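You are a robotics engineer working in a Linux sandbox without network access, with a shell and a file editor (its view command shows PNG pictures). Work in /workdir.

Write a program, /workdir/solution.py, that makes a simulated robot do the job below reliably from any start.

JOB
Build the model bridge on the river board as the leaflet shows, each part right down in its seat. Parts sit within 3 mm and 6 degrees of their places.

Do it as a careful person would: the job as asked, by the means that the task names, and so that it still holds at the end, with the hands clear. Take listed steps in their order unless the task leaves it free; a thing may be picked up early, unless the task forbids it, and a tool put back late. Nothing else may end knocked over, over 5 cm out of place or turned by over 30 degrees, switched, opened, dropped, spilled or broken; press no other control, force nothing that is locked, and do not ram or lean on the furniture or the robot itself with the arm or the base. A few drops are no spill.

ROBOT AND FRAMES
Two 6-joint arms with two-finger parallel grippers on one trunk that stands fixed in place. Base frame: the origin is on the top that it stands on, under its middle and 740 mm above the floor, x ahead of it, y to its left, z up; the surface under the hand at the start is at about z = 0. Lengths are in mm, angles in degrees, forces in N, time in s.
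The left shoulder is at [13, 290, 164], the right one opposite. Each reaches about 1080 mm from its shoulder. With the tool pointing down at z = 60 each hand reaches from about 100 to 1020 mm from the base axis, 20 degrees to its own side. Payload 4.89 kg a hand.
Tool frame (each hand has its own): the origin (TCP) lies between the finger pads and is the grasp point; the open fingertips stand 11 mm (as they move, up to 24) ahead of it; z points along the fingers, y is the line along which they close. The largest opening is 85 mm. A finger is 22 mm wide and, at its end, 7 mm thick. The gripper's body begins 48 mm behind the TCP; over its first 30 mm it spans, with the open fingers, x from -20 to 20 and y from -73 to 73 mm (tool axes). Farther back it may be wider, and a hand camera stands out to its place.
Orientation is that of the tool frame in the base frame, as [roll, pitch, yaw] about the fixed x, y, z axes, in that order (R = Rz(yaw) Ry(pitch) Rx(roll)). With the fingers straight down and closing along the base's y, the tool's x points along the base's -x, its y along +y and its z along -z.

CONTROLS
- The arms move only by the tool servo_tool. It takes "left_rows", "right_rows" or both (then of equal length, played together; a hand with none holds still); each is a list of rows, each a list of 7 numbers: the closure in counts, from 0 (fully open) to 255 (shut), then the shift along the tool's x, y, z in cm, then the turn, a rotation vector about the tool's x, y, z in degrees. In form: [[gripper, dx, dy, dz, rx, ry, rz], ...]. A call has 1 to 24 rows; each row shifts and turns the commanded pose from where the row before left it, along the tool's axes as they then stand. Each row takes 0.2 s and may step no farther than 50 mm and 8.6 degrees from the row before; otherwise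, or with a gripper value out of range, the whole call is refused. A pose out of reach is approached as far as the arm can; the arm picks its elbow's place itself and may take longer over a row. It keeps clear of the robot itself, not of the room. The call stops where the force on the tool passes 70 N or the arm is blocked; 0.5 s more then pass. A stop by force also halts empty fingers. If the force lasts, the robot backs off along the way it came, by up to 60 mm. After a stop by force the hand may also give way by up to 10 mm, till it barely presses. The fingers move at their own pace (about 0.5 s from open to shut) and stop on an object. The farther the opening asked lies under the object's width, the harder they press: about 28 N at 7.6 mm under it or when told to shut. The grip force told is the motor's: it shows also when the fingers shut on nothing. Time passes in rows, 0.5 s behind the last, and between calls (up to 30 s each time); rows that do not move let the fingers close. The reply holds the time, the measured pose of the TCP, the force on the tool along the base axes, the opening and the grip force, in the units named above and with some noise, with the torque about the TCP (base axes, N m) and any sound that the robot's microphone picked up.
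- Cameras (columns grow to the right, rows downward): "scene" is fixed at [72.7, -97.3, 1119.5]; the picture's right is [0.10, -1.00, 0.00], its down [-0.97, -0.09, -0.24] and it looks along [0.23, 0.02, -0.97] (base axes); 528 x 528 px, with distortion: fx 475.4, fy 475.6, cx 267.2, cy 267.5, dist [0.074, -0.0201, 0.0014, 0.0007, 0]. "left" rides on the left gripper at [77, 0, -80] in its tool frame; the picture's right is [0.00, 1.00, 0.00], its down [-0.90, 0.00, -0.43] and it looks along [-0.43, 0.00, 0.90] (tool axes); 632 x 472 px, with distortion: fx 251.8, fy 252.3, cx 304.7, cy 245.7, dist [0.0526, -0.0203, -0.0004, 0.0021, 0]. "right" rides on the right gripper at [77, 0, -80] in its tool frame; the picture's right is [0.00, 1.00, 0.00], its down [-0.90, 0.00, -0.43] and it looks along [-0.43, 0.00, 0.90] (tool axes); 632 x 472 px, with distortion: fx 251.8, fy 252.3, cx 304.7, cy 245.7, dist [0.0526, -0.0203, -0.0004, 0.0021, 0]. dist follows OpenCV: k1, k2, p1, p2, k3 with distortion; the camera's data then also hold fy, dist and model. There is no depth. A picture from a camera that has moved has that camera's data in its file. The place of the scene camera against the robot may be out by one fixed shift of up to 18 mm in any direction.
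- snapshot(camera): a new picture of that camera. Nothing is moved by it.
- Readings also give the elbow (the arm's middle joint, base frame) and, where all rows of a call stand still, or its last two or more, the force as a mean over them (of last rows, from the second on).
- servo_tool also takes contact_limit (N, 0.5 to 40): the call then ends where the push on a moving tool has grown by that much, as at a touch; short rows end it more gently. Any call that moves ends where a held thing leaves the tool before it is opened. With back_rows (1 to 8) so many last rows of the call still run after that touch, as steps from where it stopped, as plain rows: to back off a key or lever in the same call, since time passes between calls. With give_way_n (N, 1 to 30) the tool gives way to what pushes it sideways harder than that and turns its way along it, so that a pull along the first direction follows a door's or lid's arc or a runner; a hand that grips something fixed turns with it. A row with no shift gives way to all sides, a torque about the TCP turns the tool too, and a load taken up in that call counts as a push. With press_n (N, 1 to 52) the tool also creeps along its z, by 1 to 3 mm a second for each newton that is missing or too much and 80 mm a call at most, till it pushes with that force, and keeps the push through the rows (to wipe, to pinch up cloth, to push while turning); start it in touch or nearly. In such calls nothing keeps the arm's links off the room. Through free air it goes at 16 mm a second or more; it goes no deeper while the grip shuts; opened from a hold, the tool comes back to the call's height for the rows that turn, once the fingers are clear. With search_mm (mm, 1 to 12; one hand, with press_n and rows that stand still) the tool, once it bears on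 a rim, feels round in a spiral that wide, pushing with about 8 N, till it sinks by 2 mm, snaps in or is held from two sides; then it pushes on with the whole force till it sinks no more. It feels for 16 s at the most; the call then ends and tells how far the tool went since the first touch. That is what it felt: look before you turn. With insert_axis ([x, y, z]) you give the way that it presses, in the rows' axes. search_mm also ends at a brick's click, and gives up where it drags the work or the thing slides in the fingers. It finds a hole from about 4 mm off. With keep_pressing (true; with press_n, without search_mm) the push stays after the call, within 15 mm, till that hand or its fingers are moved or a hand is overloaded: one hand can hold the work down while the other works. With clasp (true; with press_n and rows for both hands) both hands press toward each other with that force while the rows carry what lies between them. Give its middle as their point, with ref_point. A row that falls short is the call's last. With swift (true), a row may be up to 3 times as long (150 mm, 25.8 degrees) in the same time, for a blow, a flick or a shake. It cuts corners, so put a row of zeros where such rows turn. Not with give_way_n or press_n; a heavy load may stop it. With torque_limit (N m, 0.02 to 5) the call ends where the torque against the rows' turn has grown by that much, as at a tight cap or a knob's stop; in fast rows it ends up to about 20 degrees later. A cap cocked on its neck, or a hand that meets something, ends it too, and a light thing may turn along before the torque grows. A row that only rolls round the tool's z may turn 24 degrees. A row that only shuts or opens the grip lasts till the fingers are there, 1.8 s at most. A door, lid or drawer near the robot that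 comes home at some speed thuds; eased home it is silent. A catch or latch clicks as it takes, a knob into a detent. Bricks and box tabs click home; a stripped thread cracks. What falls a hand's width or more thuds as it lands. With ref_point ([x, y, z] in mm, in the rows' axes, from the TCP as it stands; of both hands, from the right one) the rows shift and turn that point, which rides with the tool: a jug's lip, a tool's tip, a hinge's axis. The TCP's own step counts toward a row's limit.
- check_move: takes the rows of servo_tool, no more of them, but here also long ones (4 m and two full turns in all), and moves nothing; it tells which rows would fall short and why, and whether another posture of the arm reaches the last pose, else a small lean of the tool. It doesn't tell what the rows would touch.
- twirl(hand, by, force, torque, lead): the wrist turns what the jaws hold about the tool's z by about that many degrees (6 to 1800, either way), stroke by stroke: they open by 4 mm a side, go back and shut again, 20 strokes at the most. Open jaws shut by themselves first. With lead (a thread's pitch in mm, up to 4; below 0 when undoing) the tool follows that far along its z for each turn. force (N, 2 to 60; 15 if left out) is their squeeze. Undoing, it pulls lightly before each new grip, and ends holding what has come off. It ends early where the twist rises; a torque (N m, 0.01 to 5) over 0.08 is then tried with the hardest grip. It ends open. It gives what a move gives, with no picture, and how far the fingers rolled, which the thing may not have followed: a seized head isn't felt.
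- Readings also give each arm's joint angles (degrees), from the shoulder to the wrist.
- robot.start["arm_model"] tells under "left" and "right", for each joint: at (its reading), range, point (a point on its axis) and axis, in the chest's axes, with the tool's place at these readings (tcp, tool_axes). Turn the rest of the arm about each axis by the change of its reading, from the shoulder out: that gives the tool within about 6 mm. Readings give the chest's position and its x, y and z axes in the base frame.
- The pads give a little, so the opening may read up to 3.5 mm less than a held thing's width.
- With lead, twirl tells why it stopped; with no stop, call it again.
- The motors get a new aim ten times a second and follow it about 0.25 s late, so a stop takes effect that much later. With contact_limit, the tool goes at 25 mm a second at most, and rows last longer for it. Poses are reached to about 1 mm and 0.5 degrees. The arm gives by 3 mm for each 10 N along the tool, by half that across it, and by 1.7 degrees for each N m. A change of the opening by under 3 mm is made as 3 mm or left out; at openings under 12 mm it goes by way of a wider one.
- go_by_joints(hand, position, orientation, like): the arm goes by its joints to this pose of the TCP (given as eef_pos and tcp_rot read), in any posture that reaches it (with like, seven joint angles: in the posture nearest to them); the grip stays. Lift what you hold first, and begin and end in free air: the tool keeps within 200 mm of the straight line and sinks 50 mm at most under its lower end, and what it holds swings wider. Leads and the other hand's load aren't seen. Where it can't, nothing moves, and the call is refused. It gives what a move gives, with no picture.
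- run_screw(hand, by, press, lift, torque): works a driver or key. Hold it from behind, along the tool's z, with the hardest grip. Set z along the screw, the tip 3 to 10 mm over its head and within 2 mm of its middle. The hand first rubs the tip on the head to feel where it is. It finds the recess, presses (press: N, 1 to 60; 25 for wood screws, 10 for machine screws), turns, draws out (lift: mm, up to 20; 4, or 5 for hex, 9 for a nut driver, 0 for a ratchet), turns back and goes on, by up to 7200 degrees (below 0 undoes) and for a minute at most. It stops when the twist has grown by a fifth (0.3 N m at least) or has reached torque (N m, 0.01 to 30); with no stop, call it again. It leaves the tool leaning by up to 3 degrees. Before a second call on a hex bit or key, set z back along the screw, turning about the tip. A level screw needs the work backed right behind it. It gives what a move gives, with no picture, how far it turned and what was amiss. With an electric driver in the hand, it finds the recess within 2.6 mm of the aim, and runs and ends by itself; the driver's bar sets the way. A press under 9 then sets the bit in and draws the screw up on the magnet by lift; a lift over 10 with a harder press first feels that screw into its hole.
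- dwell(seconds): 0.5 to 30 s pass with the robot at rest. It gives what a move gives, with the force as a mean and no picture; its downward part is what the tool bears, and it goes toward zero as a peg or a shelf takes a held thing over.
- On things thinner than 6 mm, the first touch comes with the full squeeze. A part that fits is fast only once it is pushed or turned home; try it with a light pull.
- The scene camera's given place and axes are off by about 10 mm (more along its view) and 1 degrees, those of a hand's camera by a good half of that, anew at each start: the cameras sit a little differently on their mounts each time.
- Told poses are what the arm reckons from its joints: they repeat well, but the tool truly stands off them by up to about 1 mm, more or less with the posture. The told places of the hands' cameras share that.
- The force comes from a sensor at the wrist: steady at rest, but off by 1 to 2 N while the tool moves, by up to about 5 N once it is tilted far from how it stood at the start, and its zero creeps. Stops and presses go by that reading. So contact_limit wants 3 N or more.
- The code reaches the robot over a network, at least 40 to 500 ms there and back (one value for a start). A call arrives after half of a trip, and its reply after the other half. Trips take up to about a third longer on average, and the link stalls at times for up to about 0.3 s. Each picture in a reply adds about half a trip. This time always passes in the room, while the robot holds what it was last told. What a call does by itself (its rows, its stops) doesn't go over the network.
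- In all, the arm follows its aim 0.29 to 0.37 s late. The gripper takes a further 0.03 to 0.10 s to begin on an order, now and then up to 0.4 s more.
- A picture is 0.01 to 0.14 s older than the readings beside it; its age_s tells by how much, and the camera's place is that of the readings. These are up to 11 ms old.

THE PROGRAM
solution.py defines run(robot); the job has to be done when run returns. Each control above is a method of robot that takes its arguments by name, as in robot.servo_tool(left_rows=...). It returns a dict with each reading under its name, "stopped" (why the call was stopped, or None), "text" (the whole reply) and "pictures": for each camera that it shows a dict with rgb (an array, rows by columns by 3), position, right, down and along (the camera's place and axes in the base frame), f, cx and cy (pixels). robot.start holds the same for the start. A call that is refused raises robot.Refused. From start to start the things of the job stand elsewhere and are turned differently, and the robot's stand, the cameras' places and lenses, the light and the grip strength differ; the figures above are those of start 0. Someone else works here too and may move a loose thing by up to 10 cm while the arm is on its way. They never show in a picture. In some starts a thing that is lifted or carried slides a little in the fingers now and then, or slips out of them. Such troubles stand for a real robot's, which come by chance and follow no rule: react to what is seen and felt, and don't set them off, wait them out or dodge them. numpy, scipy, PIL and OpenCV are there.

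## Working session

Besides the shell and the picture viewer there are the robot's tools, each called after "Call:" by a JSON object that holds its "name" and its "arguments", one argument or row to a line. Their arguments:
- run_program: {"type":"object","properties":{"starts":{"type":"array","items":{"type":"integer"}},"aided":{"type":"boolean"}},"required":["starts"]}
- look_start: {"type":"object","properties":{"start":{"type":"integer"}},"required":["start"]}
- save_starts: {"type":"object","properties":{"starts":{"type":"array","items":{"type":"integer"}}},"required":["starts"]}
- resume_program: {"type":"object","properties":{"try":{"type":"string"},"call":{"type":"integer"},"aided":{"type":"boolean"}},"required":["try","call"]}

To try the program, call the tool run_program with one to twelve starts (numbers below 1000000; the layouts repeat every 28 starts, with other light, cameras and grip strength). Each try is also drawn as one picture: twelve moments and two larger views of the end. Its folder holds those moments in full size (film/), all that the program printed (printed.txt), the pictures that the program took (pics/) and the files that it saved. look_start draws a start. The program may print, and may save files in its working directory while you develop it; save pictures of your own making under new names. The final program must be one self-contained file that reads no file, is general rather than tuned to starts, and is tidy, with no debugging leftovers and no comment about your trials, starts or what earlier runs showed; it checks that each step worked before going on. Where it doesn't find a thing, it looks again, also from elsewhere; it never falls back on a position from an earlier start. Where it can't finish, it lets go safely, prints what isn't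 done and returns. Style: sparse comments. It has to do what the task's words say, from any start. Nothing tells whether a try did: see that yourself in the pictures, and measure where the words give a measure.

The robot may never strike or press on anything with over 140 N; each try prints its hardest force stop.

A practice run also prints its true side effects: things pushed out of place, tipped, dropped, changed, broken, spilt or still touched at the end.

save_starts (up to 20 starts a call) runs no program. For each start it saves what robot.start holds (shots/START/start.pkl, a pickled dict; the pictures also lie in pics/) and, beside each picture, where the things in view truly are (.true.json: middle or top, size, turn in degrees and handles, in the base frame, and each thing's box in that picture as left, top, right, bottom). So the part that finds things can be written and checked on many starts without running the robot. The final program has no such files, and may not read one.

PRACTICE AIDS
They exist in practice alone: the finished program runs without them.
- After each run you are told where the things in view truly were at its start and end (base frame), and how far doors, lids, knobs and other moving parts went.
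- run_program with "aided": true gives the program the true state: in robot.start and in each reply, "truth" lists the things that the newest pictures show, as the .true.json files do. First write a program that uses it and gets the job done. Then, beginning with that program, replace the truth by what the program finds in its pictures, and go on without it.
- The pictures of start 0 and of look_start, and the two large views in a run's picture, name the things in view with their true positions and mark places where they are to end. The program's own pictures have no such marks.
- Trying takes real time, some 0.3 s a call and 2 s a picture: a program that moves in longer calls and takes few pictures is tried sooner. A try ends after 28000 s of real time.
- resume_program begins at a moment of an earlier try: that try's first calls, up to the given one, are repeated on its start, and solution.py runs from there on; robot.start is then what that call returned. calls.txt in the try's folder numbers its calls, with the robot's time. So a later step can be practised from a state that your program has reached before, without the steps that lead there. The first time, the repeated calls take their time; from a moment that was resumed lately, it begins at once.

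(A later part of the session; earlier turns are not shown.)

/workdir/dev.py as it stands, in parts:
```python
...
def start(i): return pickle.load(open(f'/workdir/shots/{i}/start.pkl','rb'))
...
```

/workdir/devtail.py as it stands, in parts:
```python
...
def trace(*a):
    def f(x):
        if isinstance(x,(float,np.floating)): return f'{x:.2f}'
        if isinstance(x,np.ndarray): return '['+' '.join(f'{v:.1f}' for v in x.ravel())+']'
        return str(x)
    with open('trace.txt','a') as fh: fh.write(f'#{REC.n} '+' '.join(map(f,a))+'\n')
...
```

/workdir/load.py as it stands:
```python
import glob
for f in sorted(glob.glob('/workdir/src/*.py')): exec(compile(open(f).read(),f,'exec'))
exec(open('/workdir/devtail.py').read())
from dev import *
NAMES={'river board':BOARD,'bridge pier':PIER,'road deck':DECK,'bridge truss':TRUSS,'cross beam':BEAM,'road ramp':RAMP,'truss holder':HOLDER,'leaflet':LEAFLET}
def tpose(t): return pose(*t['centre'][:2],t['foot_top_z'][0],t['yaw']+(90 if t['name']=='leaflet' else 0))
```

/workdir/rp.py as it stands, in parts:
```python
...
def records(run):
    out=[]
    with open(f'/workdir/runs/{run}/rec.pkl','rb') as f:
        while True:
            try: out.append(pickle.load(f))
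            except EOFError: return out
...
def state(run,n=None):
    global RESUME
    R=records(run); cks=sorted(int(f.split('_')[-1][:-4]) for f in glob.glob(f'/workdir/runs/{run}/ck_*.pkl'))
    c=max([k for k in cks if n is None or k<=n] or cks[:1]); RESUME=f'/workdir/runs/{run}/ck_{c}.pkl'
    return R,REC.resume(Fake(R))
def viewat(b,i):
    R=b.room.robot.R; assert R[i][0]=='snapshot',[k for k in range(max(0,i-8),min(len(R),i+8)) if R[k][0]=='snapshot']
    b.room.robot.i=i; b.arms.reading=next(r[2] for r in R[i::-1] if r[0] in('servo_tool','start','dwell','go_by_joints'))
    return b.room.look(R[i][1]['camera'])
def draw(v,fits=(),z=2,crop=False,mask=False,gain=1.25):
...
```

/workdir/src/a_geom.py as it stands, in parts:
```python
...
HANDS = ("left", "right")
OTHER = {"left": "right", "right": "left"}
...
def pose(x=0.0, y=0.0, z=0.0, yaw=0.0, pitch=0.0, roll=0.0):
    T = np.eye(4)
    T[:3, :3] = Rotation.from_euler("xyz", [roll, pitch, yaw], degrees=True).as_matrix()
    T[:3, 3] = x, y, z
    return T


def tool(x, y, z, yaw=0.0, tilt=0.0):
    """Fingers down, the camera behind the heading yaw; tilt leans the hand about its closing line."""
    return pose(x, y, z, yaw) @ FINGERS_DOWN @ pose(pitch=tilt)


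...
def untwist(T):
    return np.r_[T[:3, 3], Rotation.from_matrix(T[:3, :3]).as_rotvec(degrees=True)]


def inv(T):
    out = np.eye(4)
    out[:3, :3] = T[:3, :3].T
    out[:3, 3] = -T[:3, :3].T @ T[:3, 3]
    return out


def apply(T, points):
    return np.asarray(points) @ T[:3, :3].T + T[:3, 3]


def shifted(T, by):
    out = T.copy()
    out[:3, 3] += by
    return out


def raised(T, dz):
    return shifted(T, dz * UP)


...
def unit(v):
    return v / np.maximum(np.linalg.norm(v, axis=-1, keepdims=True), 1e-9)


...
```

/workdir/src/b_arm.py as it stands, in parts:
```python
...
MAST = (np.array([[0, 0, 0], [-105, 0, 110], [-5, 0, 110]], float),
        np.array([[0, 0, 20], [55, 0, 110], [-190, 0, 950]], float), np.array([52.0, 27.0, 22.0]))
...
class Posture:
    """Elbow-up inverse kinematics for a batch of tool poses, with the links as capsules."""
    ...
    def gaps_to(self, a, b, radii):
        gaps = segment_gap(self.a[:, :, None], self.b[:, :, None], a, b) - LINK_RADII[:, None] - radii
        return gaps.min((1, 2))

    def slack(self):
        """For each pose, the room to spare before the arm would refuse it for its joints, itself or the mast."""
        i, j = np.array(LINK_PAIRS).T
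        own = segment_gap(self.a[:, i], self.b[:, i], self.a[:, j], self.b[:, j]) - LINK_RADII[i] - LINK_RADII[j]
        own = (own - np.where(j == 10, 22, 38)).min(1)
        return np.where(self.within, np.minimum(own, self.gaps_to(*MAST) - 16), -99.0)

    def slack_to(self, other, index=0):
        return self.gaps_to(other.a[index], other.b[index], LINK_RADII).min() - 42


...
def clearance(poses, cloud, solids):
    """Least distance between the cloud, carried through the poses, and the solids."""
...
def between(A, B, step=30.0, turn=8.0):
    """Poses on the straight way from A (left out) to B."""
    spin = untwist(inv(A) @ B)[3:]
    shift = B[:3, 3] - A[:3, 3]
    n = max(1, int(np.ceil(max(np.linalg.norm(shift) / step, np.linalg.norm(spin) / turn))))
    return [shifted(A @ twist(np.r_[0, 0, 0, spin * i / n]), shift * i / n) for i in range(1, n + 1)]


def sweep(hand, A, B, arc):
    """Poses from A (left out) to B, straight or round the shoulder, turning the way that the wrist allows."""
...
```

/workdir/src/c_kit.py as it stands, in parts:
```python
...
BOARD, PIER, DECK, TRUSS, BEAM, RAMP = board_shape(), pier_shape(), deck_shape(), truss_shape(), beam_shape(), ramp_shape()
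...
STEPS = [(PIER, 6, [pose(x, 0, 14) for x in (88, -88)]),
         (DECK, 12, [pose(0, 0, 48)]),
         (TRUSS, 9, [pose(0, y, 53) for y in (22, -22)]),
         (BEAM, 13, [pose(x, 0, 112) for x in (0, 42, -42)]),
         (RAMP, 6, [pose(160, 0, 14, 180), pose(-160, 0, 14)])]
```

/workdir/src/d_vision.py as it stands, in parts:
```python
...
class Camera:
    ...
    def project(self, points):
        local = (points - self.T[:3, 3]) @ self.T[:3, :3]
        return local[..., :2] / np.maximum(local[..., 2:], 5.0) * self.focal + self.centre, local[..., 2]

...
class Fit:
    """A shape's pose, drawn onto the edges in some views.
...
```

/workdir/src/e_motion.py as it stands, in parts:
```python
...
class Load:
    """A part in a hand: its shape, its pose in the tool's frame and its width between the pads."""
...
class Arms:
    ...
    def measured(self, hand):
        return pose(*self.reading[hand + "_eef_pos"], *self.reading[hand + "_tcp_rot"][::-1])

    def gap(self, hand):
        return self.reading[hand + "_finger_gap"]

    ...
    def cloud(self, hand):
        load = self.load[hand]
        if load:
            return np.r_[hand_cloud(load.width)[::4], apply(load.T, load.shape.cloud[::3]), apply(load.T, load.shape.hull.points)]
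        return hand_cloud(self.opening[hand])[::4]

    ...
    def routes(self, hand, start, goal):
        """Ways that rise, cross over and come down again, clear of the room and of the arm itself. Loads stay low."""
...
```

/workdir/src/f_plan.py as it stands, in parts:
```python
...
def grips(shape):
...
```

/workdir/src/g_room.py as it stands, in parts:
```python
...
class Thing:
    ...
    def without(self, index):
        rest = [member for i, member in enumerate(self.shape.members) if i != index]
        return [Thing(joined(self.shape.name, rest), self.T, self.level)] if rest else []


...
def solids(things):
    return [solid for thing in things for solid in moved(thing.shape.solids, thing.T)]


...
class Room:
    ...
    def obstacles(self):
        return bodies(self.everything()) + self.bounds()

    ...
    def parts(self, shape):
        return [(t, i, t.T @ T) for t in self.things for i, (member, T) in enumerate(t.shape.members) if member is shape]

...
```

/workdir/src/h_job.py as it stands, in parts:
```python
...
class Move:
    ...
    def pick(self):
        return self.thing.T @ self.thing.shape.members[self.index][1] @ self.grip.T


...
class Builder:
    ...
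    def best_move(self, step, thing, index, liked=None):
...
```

View /workdir/v/a.png

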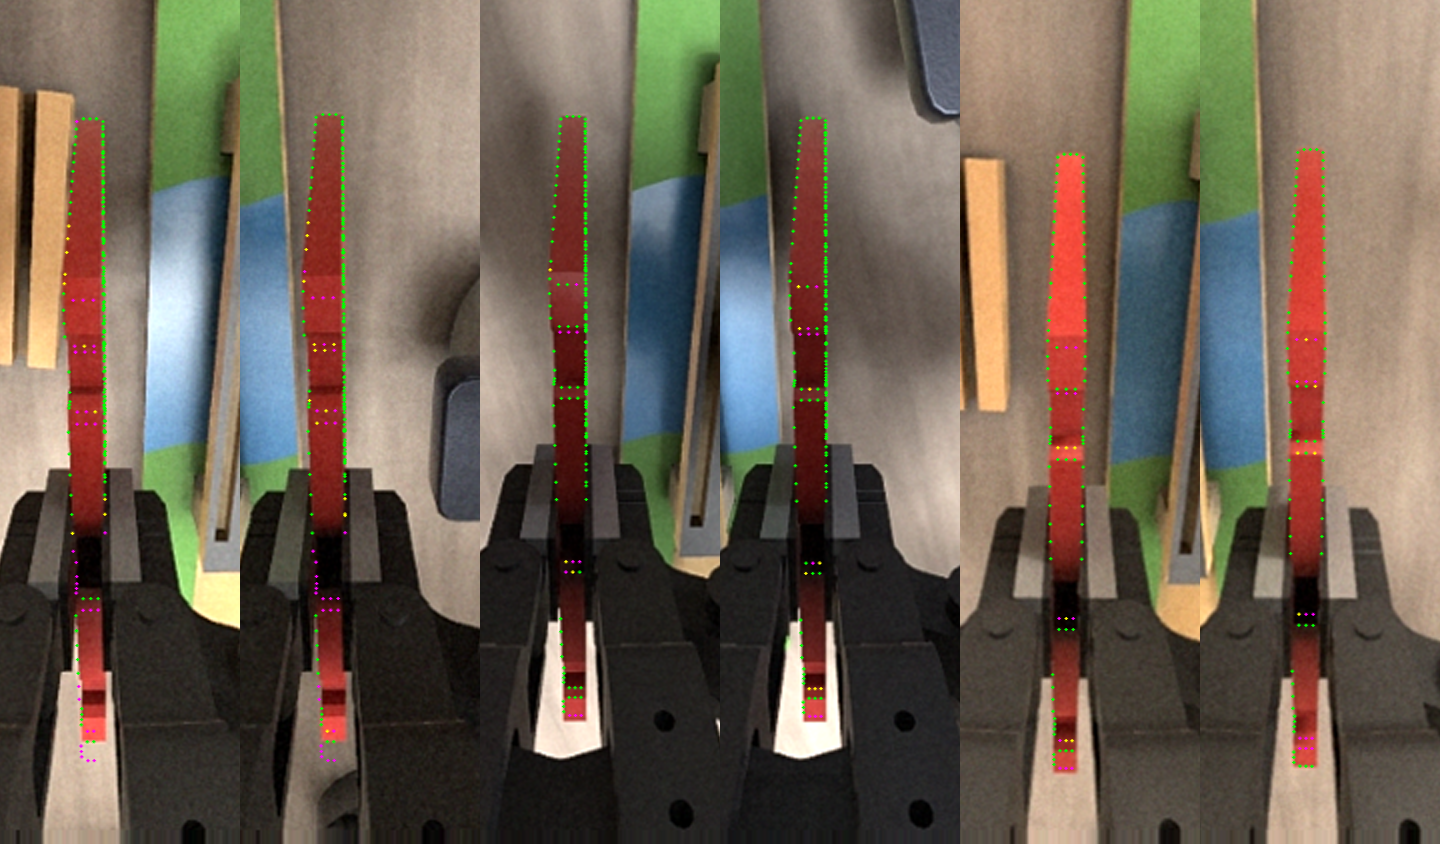

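```bash
cd /workdir && grep " board \|move\|took\|held\|down\|press\|slide\|right \[\|SEATED" runs/012_start10/trace.txt | head -45 | cut -c1-125
```

```text
#5 board left 338 0.84 [191.0 -9.4] 89.61 [-0.0 2.9 -7.3 -0.0 -0.1 -0.1]
#8 board left 410 0.86 [191.1 -9.4] 89.56 [-0.2 3.0 -7.1 -0.0 -0.2 0.0]
#11 board left 254 0.85 [183.0 -11.0] 89.51 [-1.8 -4.7 -10.8 -0.1 -0.2 0.0]
#14 board left 320 0.89 [182.9 -11.1] 89.51 [-2.0 -4.4 -10.8 -0.0 -0.2 0.1]
#17 board left 207 0.86 [182.9 -11.0] 89.49 [-1.9 -4.6 -10.8 -0.1 -0.2 0.1]
#22 board right 410 0.91 [182.9 -11.0] 89.51 [3.3 0.8 4.0 0.8 0.3 0.1]
#25 board right 248 0.89 [182.8 -10.9] 89.46 [3.5 0.9 3.8 0.8 0.3 0.1]
#28 board right 297 0.91 [182.9 -10.8] 89.53 [3.5 1.1 3.9 0.9 0.2 0.1]
#31 board right 190 0.91 [182.9 -10.8] 89.58 [3.4 1.1 3.9 0.9 0.3 0.0]
#36 lookout right [390.0 -390.0 325.0] 300.00
#37 move pier left 1.23 [318.0 186.8 36.2] 190.72 0.41 44
#44 took False 23.90 [-0.2 0.2 -0.3 0.2 0.0 0.0] [-0.1 0.4 0.6]
#48  held 157 0.53 [-0.0 -1.2 1.2 -0.6 -0.3 -0.2] 0.54 [0.0 -1.8 1.8 -0.7 -0.4 -0.2]
#51  held 156 0.68 [-0.1 -0.6 0.6 -0.1 0.2 0.0] 0.68 [-0.1 -0.8 0.7 -0.1 0.2 0.0]
#53  down [0.0 -0.5 5.9 -0.0 0.1 -0.1] [0.6 -0.9 0.7] True
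#54  press [-0.1 -0.8 5.3 0.1 -0.0 -0.2] [1.0 -3.0 6.4] False
#57  held 156 0.70 [-0.0 0.0 -0.1 -0.0 0.1 0.0] 0.70 [-0.0 0.1 -0.2 -0.0 0.1 0.0]
#59  down [-0.1 1.2 6.5 0.2 0.0 0.3] [-0.3 -0.5 0.8] True
#60  press [-0.3 0.9 6.2 0.4 -0.1 0.3] [0.9 -0.0 6.9] False
#64  down [-0.3 -0.9 6.4 -0.4 0.2 -0.2] [0.1 -0.7 1.1] True
#65  press [-0.2 -1.0 6.1 -0.2 0.1 -0.2] [1.6 0.4 7.6] False
#69  down [-0.1 -0.1 6.0 -0.1 0.0 -0.2] [0.8 -0.5 -1.0] True
#70  press [-0.2 -0.2 0.9 -0.4 0.1 -0.2] [1.6 1.0 5.8] False
#71  press [-0.1 -0.2 0.9 -0.4 0.0 -0.3] [1.9 1.0 8.2] False
#74 SEATED pier 176 0.66 [-0.1 -0.7 0.6 -0.6 -0.4 0.1] 0.64 [-0.0 -2.4 2.8 -1.6 -0.4 0.1] 119.10
#74 move pier left 1.62 [301.9 121.3 36.6] 197.51 0.32 44
#80 took False 23.90 [0.1 0.4 -0.3 0.1 0.1 0.3] [0.5 0.5 0.6]
#84  held 141 0.77 [-0.3 -0.7 0.7 -0.7 -0.1 0.2] 0.78 [-0.3 -0.9 0.9 -0.8 -0.1 0.2]
#87  held 156 0.70 [-0.1 -0.5 0.5 0.3 0.2 0.3] 0.70 [-0.2 -0.6 0.7 0.3 0.2 0.3]
#89  down [-0.5 -0.8 1.6 0.0 0.2 0.3] [-0.3 -0.3 0.8] True
#90  press [-0.8 -1.0 1.2 -0.2 0.2 0.3] [1.4 1.1 7.0] False
#93 SEATED pier 179 0.64 [-0.1 -0.5 0.8 -0.7 -0.5 0.2] 0.60 [-0.0 -2.3 3.2 -1.7 -0.6 0.1] 149.60
#93 move deck left 1.97 [330.9 345.2 21.7] 70.60 0.15 78
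#100 took False 58.00 [-0.5 0.5 0.4 0.3 -0.0 0.0] [0.2 0.2 2.9]
#104  held 319 0.78 [-0.4 0.3 -0.3 -0.3 0.2 0.1] 0.78 [-0.4 0.3 -0.3 -0.4 0.2 0.1]
#107  held 321 0.79 [0.0 0.0 -0.0 -0.1 -0.1 -0.0] 0.79 [0.0 -0.0 -0.0 -0.1 -0.1 -0.0]
#109  down [-0.1 -0.2 -0.2 -0.3 0.1 0.1] [0.7 -0.5 0.9] True
#110  press [-0.1 -0.1 -0.3 0.0 0.1 0.1] [1.9 -0.1 6.3] False
#113 SEATED deck 330 0.81 [-0.6 -0.2 0.0 -0.1 0.1 0.1] 0.81 [-0.6 -0.2 0.0 -0.2 0.2 0.1] 189.40
#113 move truss right 1.35 [289.4 -54.8 82.7] 84.07 0.37 26
#121 took False 6.00 [-0.0 0.5 0.4 0.2 0.1 0.1] [-0.2 -0.1 0.4]
#125  held 206 0.68 [1.2 0.2 -1.1 -0.4 -0.5 0.2] 0.74 [1.3 0.1 -5.9 -0.5 -1.2 0.3]
#128  held 207 0.76 [0.0 0.1 -0.1 0.0 0.1 0.1] 0.74 [0.3 0.2 1.4 0.1 -1.5 0.1]
#130  down [0.2 0.5 9.2 10.0 -0.1 0.1] [0.3 -0.4 0.7] True
#131  slide [-0.0 -1.6 7.5 10.1 0.1 0.1] [0.5 0.9 0.3] False
```

```bash
cd /workdir && cat > t_a.py <<'E'
exec(open('/workdir/rp.py').read())
R=records('012_start10')
for i in (120,121,122,124,127,130,131,132,133,141,142,143,145,148,151,152,153,154,156,162,169,176,184,198,220,221):
    if R[i][0]=='servo_tool':
        r=R[i][2]; print(i,r['right_eef_pos'],r['right_tcp_rot'],r['right_finger_gap'],r['right_grip_force'],r['right_wrist_force'],r['right_moment'])
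import re
R,b=state('012_start10',136)
ims=[]
for i in (125,128,146,149,157,179,201):
    v=viewat(b,i); ims.append(draw(v,[],z=2,gain=1.6)[150:,520:720])
cv2.imwrite('v/a.png',np.hstack(ims))
E
python t_a.py
```

```text
120 [290.0, -54.9, 80.9] [-179.9, 0.1, -96.2] 26.5 0.1 [-0.2, 0.0, 0.4] [0.02, -0.03, 0.02]
121 [290.1, -54.9, 81.0] [-179.8, 0.0, -96.3] 6.0 23.1 [-0.3, -0.1, 0.4] [0.0, -0.04, 0.01]
122 [289.9, -55.1, 104.7] [-179.8, 0.1, -96.3] 6.0 23.3 [0.0, 0.0, -0.5] [0.03, -0.01, -0.01]
124 [259.6, -11.7, 165.5] [179.9, 0.3, -90.6] 6.0 23.0 [-0.2, -0.3, -0.3] [0.05, -0.05, 0.0]
127 [205.0, -11.6, 143.6] [179.5, -0.8, -90.5] 6.0 22.9 [-0.1, 0.6, -0.1] [-0.08, -0.02, 0.03]
130 [217.5, -11.5, 135.7] [169.5, -1.0, -90.4] 6.0 23.1 [0.4, 0.3, 0.7] [0.04, 0.01, -0.01]
131 [219.7, -11.5, 134.0] [169.4, -1.2, -90.4] 6.0 22.9 [-1.2, 0.7, 0.4] [-0.12, 0.01, -0.02]
132 [206.6, -11.4, 128.1] [179.6, -1.2, -90.6] 6.0 23.3 [-1.3, -1.2, 5.3] [0.01, 0.05, 0.01]
133 [206.6, -11.2, 128.1] [179.6, -1.2, -90.6] 6.0 23.4 [-1.4, -1.0, 8.0] [-0.09, 0.08, 0.0]
141 [333.4, -59.7, 79.8] [-179.7, 0.1, -96.6] 26.0 0.1 [0.1, 0.1, 0.2] [-0.03, 0.01, 0.01]
142 [333.4, -59.7, 79.9] [-179.7, 0.1, -96.6] 6.0 23.8 [-0.1, 0.2, 0.9] [-0.04, -0.02, 0.01]
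143 [333.5, -59.6, 103.6] [-179.7, 0.1, -96.6] 6.0 22.9 [-0.1, -0.1, -0.7] [0.01, -0.01, -0.02]
145 [107.1, -9.5, 165.4] [179.4, 0.0, -90.7] 6.0 23.3 [-0.2, -0.2, 0.3] [0.04, -0.03, 0.01]
148 [162.1, -8.5, 136.2] [179.4, -1.2, -90.6] 6.0 23.2 [-0.2, -0.1, -0.1] [0.03, -0.01, 0.0]
151 [150.9, -9.0, 132.5] [-170.8, -1.0, -90.9] 6.0 23.4 [-0.7, -0.3, -1.5] [0.06, 0.12, 0.01]
152 [149.0, -8.1, 131.8] [-170.5, -1.2, -90.9] 6.0 22.7 [0.3, -1.5, 2.2] [0.17, -0.04, 0.01]
153 [160.8, -9.0, 127.8] [179.5, -1.2, -90.6] 6.0 23.1 [-0.7, -1.4, 7.6] [0.04, 0.0, 0.0]
154 [161.0, -8.6, 127.7] [179.5, -1.2, -90.6] 6.0 23.4 [-0.8, -1.9, 8.4] [0.04, -0.01, 0.01]
156 [161.6, -8.9, 135.9] [179.5, -1.3, -90.6] 6.0 23.2 [-0.8, -0.3, -0.6] [0.04, -0.02, 0.0]
162 [161.4, -8.6, 127.7] [179.0, -2.6, -90.6] 6.0 23.0 [-0.9, -1.7, 8.9] [-0.06, -0.07, 0.01]
169 [161.0, -7.8, 131.9] [179.3, -2.7, -90.8] 6.0 23.1 [-0.5, -6.6, 7.4] [-0.08, -0.07, 0.0]
176 [160.6, -8.9, 127.1] [179.6, -2.6, -90.8] 6.0 22.8 [-1.0, -1.5, 8.9] [0.06, 0.0, 0.03]
184 [159.7, -8.0, 127.1] [179.4, -3.8, -90.7] 6.0 23.1 [-0.7, -1.1, 8.2] [-0.02, -0.07, 0.02]
198 [162.3, -8.6, 136.1] [179.5, -3.4, -90.9] 6.0 22.9 [-0.1, 1.7, 6.5] [0.01, -0.09, 0.01]
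220 [162.0, -10.4, 135.7] [179.6, -4.0, -90.4] 6.0 22.7 [-1.3, -0.9, 10.1] [-0.02, -0.06, 0.02]
221 [161.8, -11.1, 142.8] [179.7, -4.0, -90.4] 6.0 23.5 [-0.3, 0.0, -0.3] [0.03, -0.05, -0.01]
```

View /workdir/v/a.png

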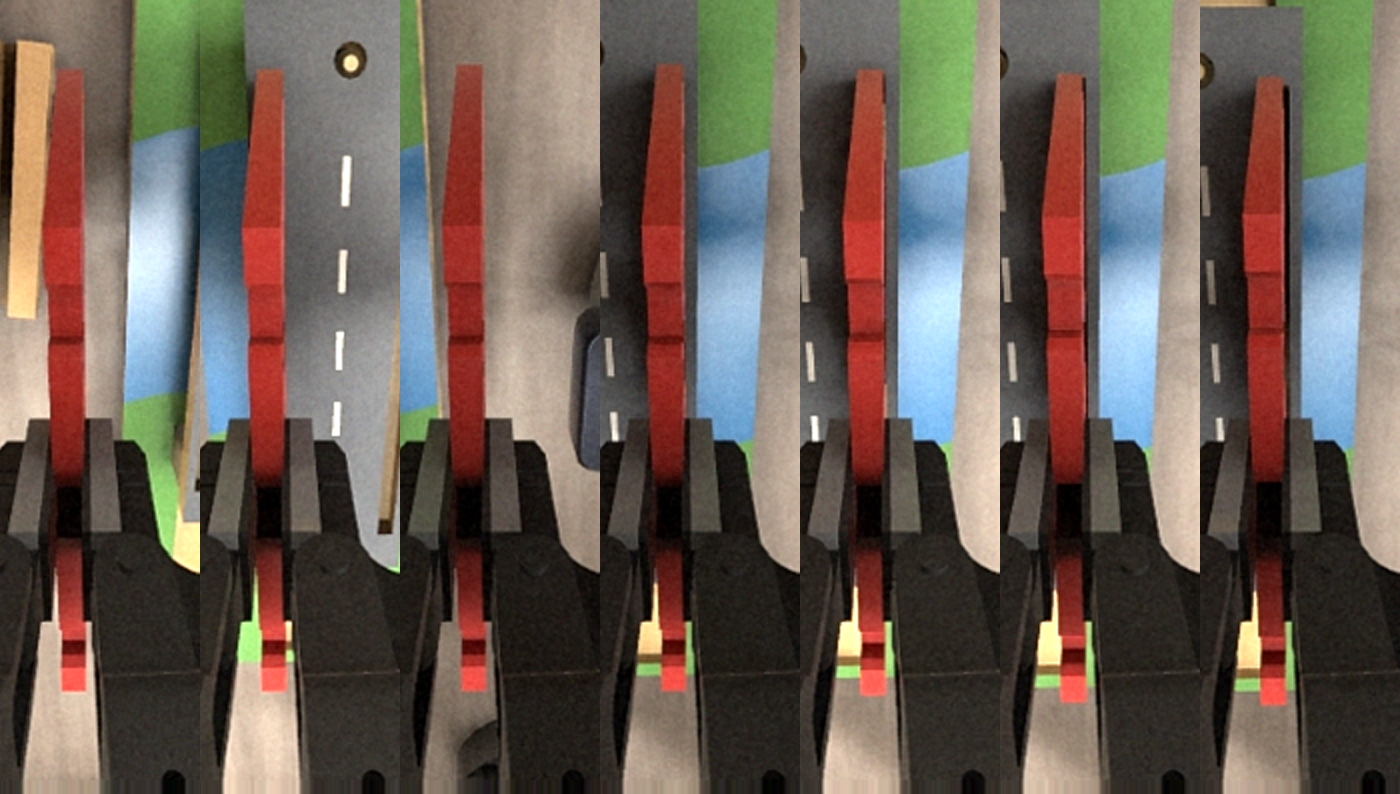

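```bash
cd /workdir && cat > st.py <<'E'
import glob,re,sys,numpy as np
rows={}
for f in sorted(sum((glob.glob(f'runs/{p}/trace.txt') for p in sys.argv[1:]),[])):
    cur=None
    for l in open(f):
        w=l.split(); n=[float(x) for x in re.findall(r'-?\d+\.\d+',l)]
        if w[1]=='move': cur=dict(name=w[2],run=f.split('/')[1][4:],downs=0,held=[],press=None)
        elif cur and w[1]=='held': cur['held'].append(n)
        elif cur and w[1]=='down': cur['downs']+=1
        elif cur and w[1]=='press': cur['press']=n
        elif cur and w[1]=='SEATED': cur['seated']=n; rows.setdefault(cur['name'],[]).append(cur); cur=None
np.set_printoptions(precision=2,suppress=True,linewidth=150)
for k,v in rows.items():
    print(k,len(v),'attempts',[(c['run'],c['downs']) for c in v if c['downs']>1])
    for name,a in (('held',np.array([c['held'][0][:7] for c in v])),('press',np.array([c['press'][:6] for c in v])),('seated',np.array([c['seated'][:8] for c in v]))):
        print('  ',name,'mean',a.mean(0),'sd',a.std(0),'min0',a[:,0].min())
E
python st.py '01[12]_*'
```

```text
pier 16 attempts [('start10', 4), ('start12', 4), ('start3', 2)]
   held mean [ 0.64 -0.01 -0.45  0.16 -0.26 -0.02  0.07] sd [0.12 0.41 0.48 0.96 0.67 0.45 0.3 ] min0 0.37
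   press mean [-0.01 -0.63  0.85 -0.2  -0.04 -0.  ] sd [0.57 0.39 0.68 0.24 0.13 0.21] min0 -0.8
   seated mean [ 0.71 -0.04 -0.19  0.45 -0.32 -0.21 -0.    0.7 ] sd [0.04 0.28 0.51 0.71 0.63 0.41 0.18 0.05] min0 0.64
deck 8 attempts []
   held mean [ 0.72 -0.12  0.16 -0.31 -0.11  0.85  0.1 ] sd [0.23 0.31 0.1  0.37 0.2  2.29 0.12] min0 0.12
   press mean [-0.22 -0.19 -0.02 -0.    0.01  0.  ] sd [0.58 0.42 0.69 0.16 0.09 0.11] min0 -1.0
   seated mean [ 0.84 -0.31 -0.2   0.2  -0.03  0.1   0.05  0.84] sd [0.03 0.37 0.44 0.25 0.08 0.09 0.22 0.03] min0 0.81
truss 14 attempts [('start3', 2)]
   held mean [ 0.76  0.21  0.1  -0.12 -0.15 -0.1   0.09] sd [0.04 0.39 0.2  0.42 0.18 0.32 0.09] min0 0.68
   press mean [ 0.08 -0.5  -0.16 -0.   -0.03  0.02] sd [0.43 1.4  0.4  0.15 0.12 0.11] min0 -0.7
   seated mean [ 0.83  0.16 -0.21 -0.05 -0.37 -0.19  0.01  0.82] sd [0.02 0.19 0.32 0.33 0.23 0.35 0.13 0.03] min0 0.78
beam 18 attempts []
   held mean [ 0.83 -0.12  0.17  0.16  0.14  0.02  0.06] sd [0.08 0.21 0.25 0.46 0.13 0.44 0.23] min0 0.72
   press mean [ 0.24 -0.54 -0.38 -0.01 -0.02  0.02] sd [0.38 0.44 0.47 0.15 0.19 0.17] min0 -0.4
   seated mean [ 0.72  0.05 -0.12 -0.11 -0.06 -0.02 -0.08  0.72] sd [0.06 0.15 0.3  0.22 0.26 0.1  0.32 0.07] min0 0.62
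ramp 10 attempts []
   held mean [ 0.63  0.4   0.08 -0.19 -0.05 -0.73  0.08] sd [0.04 0.33 0.18 0.45 0.25 0.4  0.12] min0 0.56
   press mean [ 0.26  0.48 -0.44 -0.13 -0.46 -0.02] sd [0.33 0.41 0.26 0.27 0.21 0.14] min0 -0.5
   seated mean [ 0.71  0.41  0.11 -0.29 -0.07 -0.92  0.01  0.73] sd [0.04 0.37 0.25 0.63 0.32 0.55 0.11 0.04] min0 0.65
```

```bash
cd /workdir && grep " held" runs/01[12]_*/trace.txt | awk '$4<0.55' | cut -c1-150; grep -A14 "move deck" runs/012_start4/trace.txt | cut -c1-130 | head -0; for s in 12 3; do grep -m2 -A12 "move pier" runs/012_start$s/trace.txt | grep "confirm\|took\|held\|down\|press" | cut -c1-120; done
```

```text
runs/012_start10/trace.txt:#48  held 157 0.53 [-0.0 -1.2 1.2 -0.6 -0.3 -0.2] 0.54 [0.0 -1.8 1.8 -0.7 -0.4 -0.2]
runs/012_start12/trace.txt:#48  held 158 0.54 [0.2 -0.9 0.6 -0.5 -0.9 0.5] 0.54 [0.3 -1.2 0.9 -0.6 -0.9 0.5]
runs/012_start13/trace.txt:#73  held 112 0.51 [-0.0 0.1 0.3 1.8 0.1 0.3] 0.52 [0.1 0.3 0.7 2.0 -0.0 0.3]
runs/012_start13/trace.txt:#76  held 113 0.48 [-0.1 0.3 0.4 0.2 0.1 -0.2] 0.48 [-0.1 0.3 0.5 0.2 0.1 -0.2]
runs/012_start4/trace.txt:#43  held 164 0.37 [-0.2 -0.5 -1.3 0.5 -0.5 0.9] 0.53 [-0.4 -1.0 -1.9 -0.6 -0.2 -0.0]
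runs/012_start4/trace.txt:#46  held 165 0.53 [-0.2 -0.1 -1.6 0.7 0.3 0.5] 0.66 [-0.1 -0.2 -2.5 -0.2 0.2 0.1]
runs/012_start4/trace.txt:#90  held 289 0.12 [-0.1 0.0 -0.4 -0.2 -0.4 0.4] 0.66 [-1.6 -0.1 4.1 -1.7 14.6 -0.3]
runs/012_start6/trace.txt:#48  held 158 0.53 [-0.2 -0.9 0.6 -0.9 0.1 -0.0] 0.53 [-0.2 -1.1 0.8 -0.9 0.2 -0.0]
#39 confirm pier 0.60 0.94 1.00 198 [-1.8 0.3 -0.2 -0.5 0.5 -0.1]
#42 took False 24.20 [-0.4 -0.1 0.6 0.1 -0.0 -0.2] [0.4 0.3 1.2]
#48  held 158 0.54 [0.2 -0.9 0.6 -0.5 -0.9 0.5] 0.54 [0.3 -1.2 0.9 -0.6 -0.9 0.5]
#51  held 155 0.72 [0.2 -0.2 0.4 0.1 -0.2 -0.2] 0.72 [0.2 -0.2 0.5 0.1 -0.2 -0.2]
#53  down [0.4 -0.6 5.5 -0.1 -0.1 -0.1] [0.3 -0.4 0.7] True
#54  press [0.3 -0.7 5.2 0.0 -0.2 0.0] [2.1 -2.5 6.6] False
#57  held 154 0.72 [-0.0 -0.1 0.1 -0.0 0.1 -0.1] 0.72 [-0.0 -0.1 0.1 0.0 0.1 -0.1]
#59  down [0.0 -0.3 6.5 -0.1 -0.1 -0.2] [1.2 -0.6 0.3] True
#60  press [0.1 -0.4 6.3 -0.2 -0.2 -0.1] [2.9 -1.2 7.4] False
#79 confirm pier 0.61 0.91 1.00 178 [-1.5 -0.9 0.2 -0.5 0.4 -0.1]
#82 took False 24.20 [-1.0 -1.1 0.8 -0.0 -0.3 -0.1] [-0.2 0.4 0.3]
#87  held 165 0.73 [-0.2 -0.1 0.4 -0.2 -0.1 0.3] 0.73 [-0.3 -0.2 0.6 -0.2 -0.0 0.4]
#90  held 172 0.67 [-0.2 -0.4 0.3 -0.1 0.2 -0.0] 0.67 [-0.3 -0.4 0.4 -0.1 0.3 0.0]
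#92  down [0.6 -1.0 7.2 0.0 0.0 0.2] [-1.5 -0.2 -0.1] True
#93  press [-0.0 -0.9 2.1 0.1 0.2 0.1] [-3.0 -0.4 1.5] False
#94  press [-0.1 -0.9 1.7 -0.1 0.1 0.1] [-5.4 1.3 7.3] False
#40 confirm pier 0.81 1.00 0.86 151 [0.3 0.7 -0.3 -0.2 -0.4 -0.3]
#43 took False 56.10 [0.6 0.4 -0.2 -0.0 0.2 -0.1] [-1.1 1.4 4.2]
#47  held 222 0.67 [1.3 0.2 -0.8 0.0 0.2 -0.1] 0.68 [1.9 0.2 -1.0 -0.0 0.3 -0.1]
#50  held 205 0.72 [0.6 0.2 0.0 0.4 -0.4 0.4] 0.72 [0.7 0.2 -0.0 0.4 -0.4 0.4]
#52  down [-0.3 0.1 5.4 0.2 0.0 0.3] [0.6 0.4 2.0] True
```

```bash
cd /workdir && cat > t_a.py <<'E'
exec(open('/workdir/rp.py').read())
ims=[]
for run,i in (('012_start10',48),('012_start10',51),('012_start12',48),('012_start12',51),('012_start4',43),('011_start0',None)):
    if i is None: i=next(int(x.split()[0][1:]) for x in open(f'runs/{run}/trace.txt') if ' held' in x)
    R,b=state(run,i); v=viewat(b,i)
    g=[g for g in grips(PIER) if g.cost==0][0]
    f=Fit([v],PIER,v.tool@inv(g.T),[1e-3]*6,solids([b.room.site]),held=True); f.held=True; f.others=solids([b.room.site])
    c=v.project(f.T[None,:3,3]+[0,0,25])[0][0]*3; x,y=c.astype(int)
    ims.append(draw(v,[f],z=3,gain=1.2)[y-260:y+260,x-125:x+125])
cv2.imwrite('v/a.png',np.hstack(ims))
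E
python t_a.py
```

```text
(no output)
```

View /workdir/v/a.png

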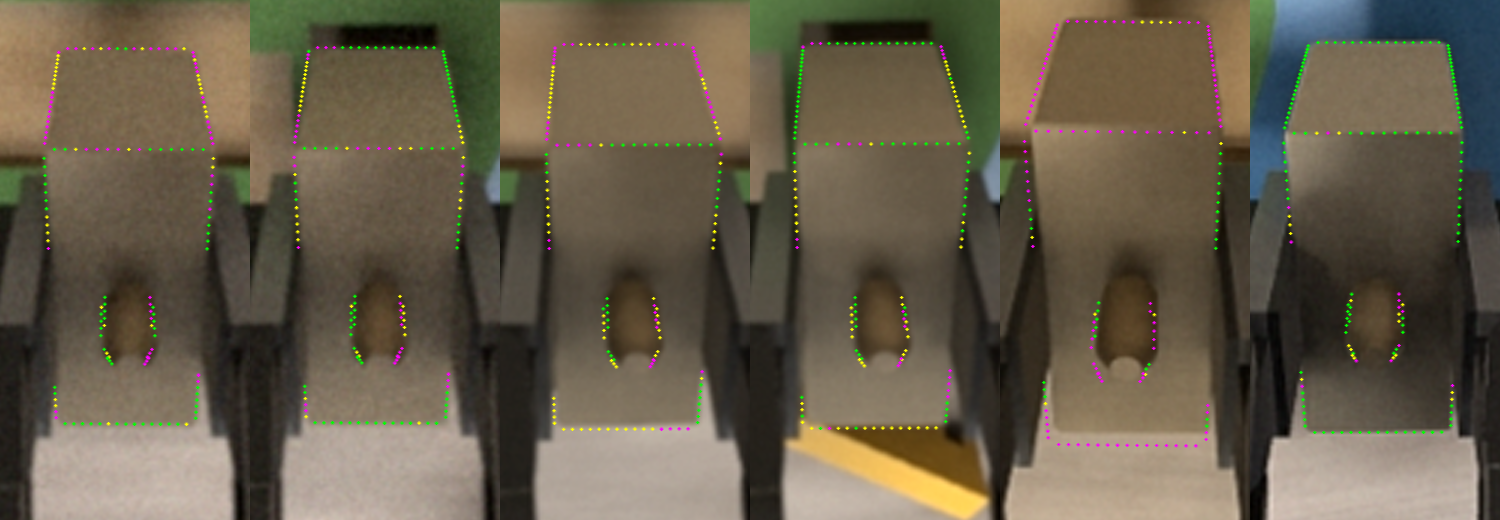

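```bash
cd /workdir && for s in 6 13; do tail -4 runs/012_start$s/trace.txt | cut -c1-120; done; cat > t_a.py <<'E'
exec(open('/workdir/rp.py').read())
import re
for run,si in (('012_start5',0),('012_start6',4),('012_start13',2)):
    R,b=state(run); arms,room=b.arms,b.room; step=STEPS[si]
    print(run,[ (i,r[2]['text'][:200]) for i,r in enumerate(R) if r[0]=='check_move' and i>len(R)-12])
    last=next(r[2] for r in R[::-1] if r[0]=='servo_tool'); arms.reading=last
    for h in HANDS: arms.aim[h]=arms.measured(h)
    hand=min(HANDS,key=lambda h:arms.gap(h)+arms.aim[h][2,3])
    th,idx,_=min(room.parts(step[0]),key=lambda p:np.linalg.norm(p[2][:2,3]-arms.aim[hand][:2,3]))
    m=b.best_move(step,th,idx); print(hand,m.hand,m.cost,m.pick()[:3,3],arms.aim[hand][:3,3],m.seat[:3,3],m.turn)
    arms.load[hand]=load=Load(step[0],inv(m.grip.T),m.grip.width); room.things=[t for t in room.things if t is not th]+th.without(idx)
    seat=m.seat@pose(yaw=m.turn); goal=room.site.T@seat@inv(load.T); above=raised(goal,step[1]+35); cloud,obs=arms.cloud(hand),room.obstacles()
    P=Posture(hand,[arms.aim[hand],goal]); print(' pan',P.pan,'roll',P.roll,'slack',P.slack(),'lift',P.lift,'bend',P.bend)
    outward = unit(room.site.T[:3, :2] @ seat[:2, 3])
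    for out,side in itertools.product((0,20),(55,-55,0)):
        aside=shifted(above,side*goal[:3,1]+out*outward)
        paths=list(itertools.islice(arms.routes(hand,arms.aim[hand],aside),3))
        print(' ',out,side,round(clearance(between(above,aside,10),cloud,obs),1),round(clearance(aside,cloud,obs),1),Posture(hand,aside).slack(),len(paths),[round(Posture(hand,p).slack_to(Posture(OTHER[hand],arms.aim[OTHER[hand]]))) for p in paths])
E
python t_a.py
```

```text
#225 move ramp left 2.26 [270.5 -320.6 34.1] 352.32 0.50 64
#230 confirm ramp 0.57 0.86 1.00 210 [-0.5 -1.2 -1.9 0.4 0.2 0.8]
#233 took False 44.20 [-0.1 -0.2 0.2 0.3 -0.1 -0.0] [-0.2 0.6 1.9]
#234 SETBACK no way was found to carry the ramp 364.90 None
#128 move truss left 2.60 [395.3 -382.7 80.3] 93.22 0.09 26
#133 confirm rack 0.76 0.86 0.94 293 [-0.8 0.1 0.3 -0.2 -0.1 0.1]
#136 took False 5.90 [0.4 -0.5 -0.5 0.3 -0.0 -0.2] [-0.1 -0.3 -0.3]
#137 SETBACK no way was found to carry the truss 237.50 None
012_start5 [(32, 'every row is in reach'), (34, 'every row is in reach')]
left left 9.231883089846594 [-87.19  84.01  37.9 ] [-88.   84.5  61.7] [88.  0. 14.] 180
 pan [-109.95  -28.4 ] roll [-117.87   24.75] slack [ 4.31 43.17] lift [ 3.16 -7.53] bend [147.12 142.74]
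  0 55 35.0 35.0 [34.39] 0 []
  0 -55 35.0 35.0 [42.22] 0 []
  0 0 35.0 35.0 [43.17] 0 []
  20 55 35.0 35.0 [16.38] 0 []
  20 -55 35.0 35.0 [42.53] 0 []
  20 0 35.0 35.0 [43.6] 0 []
012_start6 [(226, 'every row is in reach'), (228, 'every row is in reach')]
left left 2.2623985049690885 [ 270.54 -320.6    34.09] [ 270.  -321.5   55.8] [160.   0.  14.] 0
 pan [-64.11 -32.21] roll [ 57.21 -51.93] slack [45.64 45.64] lift [ 45.56 -11.91] bend [ 69.06 149.65]
  0 55 2.0 4.2 [45.64] 3 [-2, -3, -2]
  0 -55 2.0 3.8 [45.64] 3 [-2, -2, -2]
  0 0 2.0 2.0 [45.64] 3 [-2, -2, -2]
  20 55 5.3 21.9 [45.64] 3 [-2, -3, -2]
  20 -55 5.3 21.9 [45.64] 3 [-2, -2, -2]
  20 0 8.6 21.9 [45.64] 3 [-2, -2, -2]
012_start13 [(129, 'every row is in reach'), (131, 'every row is in reach')]
left left 2.596281552406899 [ 395.29 -382.74   80.3 ] [ 395.  -383.3  104.1] [ 0. 22. 53.] 0
 pan [-58.53 -69.41] roll [151.73 163.82] slack [45.64 35.66] lift [60.45 49.71] bend [33.52 51.37]
  0 55 35.0 40.0 [23.55] 3 [-103, -102, -105]
  0 -55 -2.9 5.0 [45.64] 3 [4, 4, 4]
  0 0 28.0 28.0 [37.89] 3 [-74, -69, -70]
  20 55 35.0 40.0 [18.92] 3 [-105, -105, -105]
  20 -55 3.3 3.3 [45.64] 3 [-47, -43, -44]
  20 0 33.6 35.1 [32.41] 3 [-90, -85, -85]
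```

```bash
cd /workdir && cat > t_a.py <<'E'
exec(open('/workdir/rp.py').read())
run,si='012_start5',0
R,b=state(run); arms,room=b.arms,b.room; step=STEPS[si]
last=next(r[2] for r in R[::-1] if r[0]=='servo_tool'); arms.reading=last
hand='left'; start=arms.measured(hand)
th,idx,_=min(room.parts(step[0]),key=lambda p:np.linalg.norm(p[2][:2,3]-start[:2,3]))
m=b.best_move(step,th,idx); arms.load[hand]=load=Load(step[0],inv(m.grip.T),m.grip.width); room.things.remove(th)
goal=raised(room.site.T@m.seat@pose(yaw=m.turn)@inv(load.T),41); cloud,obs=arms.cloud(hand),room.obstacles()
print(untwist(start),untwist(goal))
for lev in (24,66,120,160):
  for arc in (0,1):
    A,B=(raised(T,max(0,lev-apply(T,cloud)[:,2].min())) for T in (start,goal)); p=sweep(hand,A,B,arc); P=Posture(hand,p)
    print(lev,arc,P.slack().round(),P.gaps_to(*MAST).round()[:8], round(clearance(p,cloud,obs)),round(clearance(p,cloud,[room.clutter])))
E
python t_a.py; python - <<'E'
import cv2,glob,numpy as np
f=sorted(glob.glob('/workdir/runs/012_start5/film/*'))
p=sorted(glob.glob('/workdir/runs/012_start5/pics/*.png'))
a=cv2.resize(cv2.imread(f[-1]),(472,472)); cv2.imwrite('/workdir/v/a.png',np.hstack([a,cv2.imread(p[-1])]))
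E
```

```text
[-88.    84.5   61.7  151.49 -62.06  40.35] [ 147.61  155.69   93.16   -0.49 -150.     -0.13]
24 0 [ -3.  -9. -12. -14. -15. -15. -15. -13. -11.  -7. -25. -46. -68. -63. -39. -16.   5.  15.  20.  27.  31.  30.  31.  35.  41.  45.  44.  44.  43.] [13.  7.  4.  2.  1.  1.  1.  3.] 23 40
24 1 [ -7. -15. -20. -25. -28. -30. -31. -31. -30. -28. -44. -65. -70. -49. -27.  -9.  -6.  -0.   8.  16.  15.  16.  21.  28.  37.  45.  44.  44.  43.] [  9.   1.  -4.  -9. -12. -14. -15. -15.] 20 40
66 0 [ -1.  -6.  -8. -10. -10. -11. -10.  -8.  -6. -10. -30. -52. -70. -57. -34. -11.  10.  27.  31.  37.  34.  33.  34.  37.  44.  45.  44.  44.  43.] [15. 10.  8.  6.  6.  5.  6.  8.] 40 40
66 1 [ -4. -11. -16. -20. -22. -24. -25. -27. -24. -30. -50. -71. -64. -43. -21.  -1.  10.  14.  21.  19.  18.  20.  24.  31.  40.  45.  44.  44.  43.] [ 12.   5.  -0.  -4.  -6.  -8.  -9. -11.] 40 40
120 0 [ 16.  20.  25.  17.   7.  -2.  -8.  -9.  -5. -19. -40. -60. -65. -46. -22.   0.  21.  41.  45.  45.  46.  46.  46.  45.  45.  45.  44.  44.  43.] [32. 36. 41. 33. 23. 14.  8.  7.] 40 40
120 1 [ 13.  13.  16.   6.  -8. -20. -27. -27. -20. -41. -62. -75. -53. -31. -10.  11.  29.  37.  41.  45.  46.  46.  46.  45.  45.  45.  44.  44.  43.] [ 29.  29.  32.  22.   8.  -4. -11. -11.] 40 40
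160 0 [ 15.  19.  22.  11.   1.  -6. -10.  -9.  -6. -26. -46. -63. -58. -37. -14.   9.  30.  45.  45.  45.  46.  46.  46.  45.  45.  45.  44.  44.  43.] [31. 35. 38. 27. 17. 10.  6.  7.] 40 40
160 1 [ 11.  13.  13.  -1. -14. -24. -28. -24. -28. -49. -70. -67. -44. -23.  -1.  19.  37.  42.  45.  45.  46.  46.  46.  45.  45.  45.  44.  44.  43.] [ 27.  29.  29.  15.   2.  -8. -12.  -8.] 40 40
```

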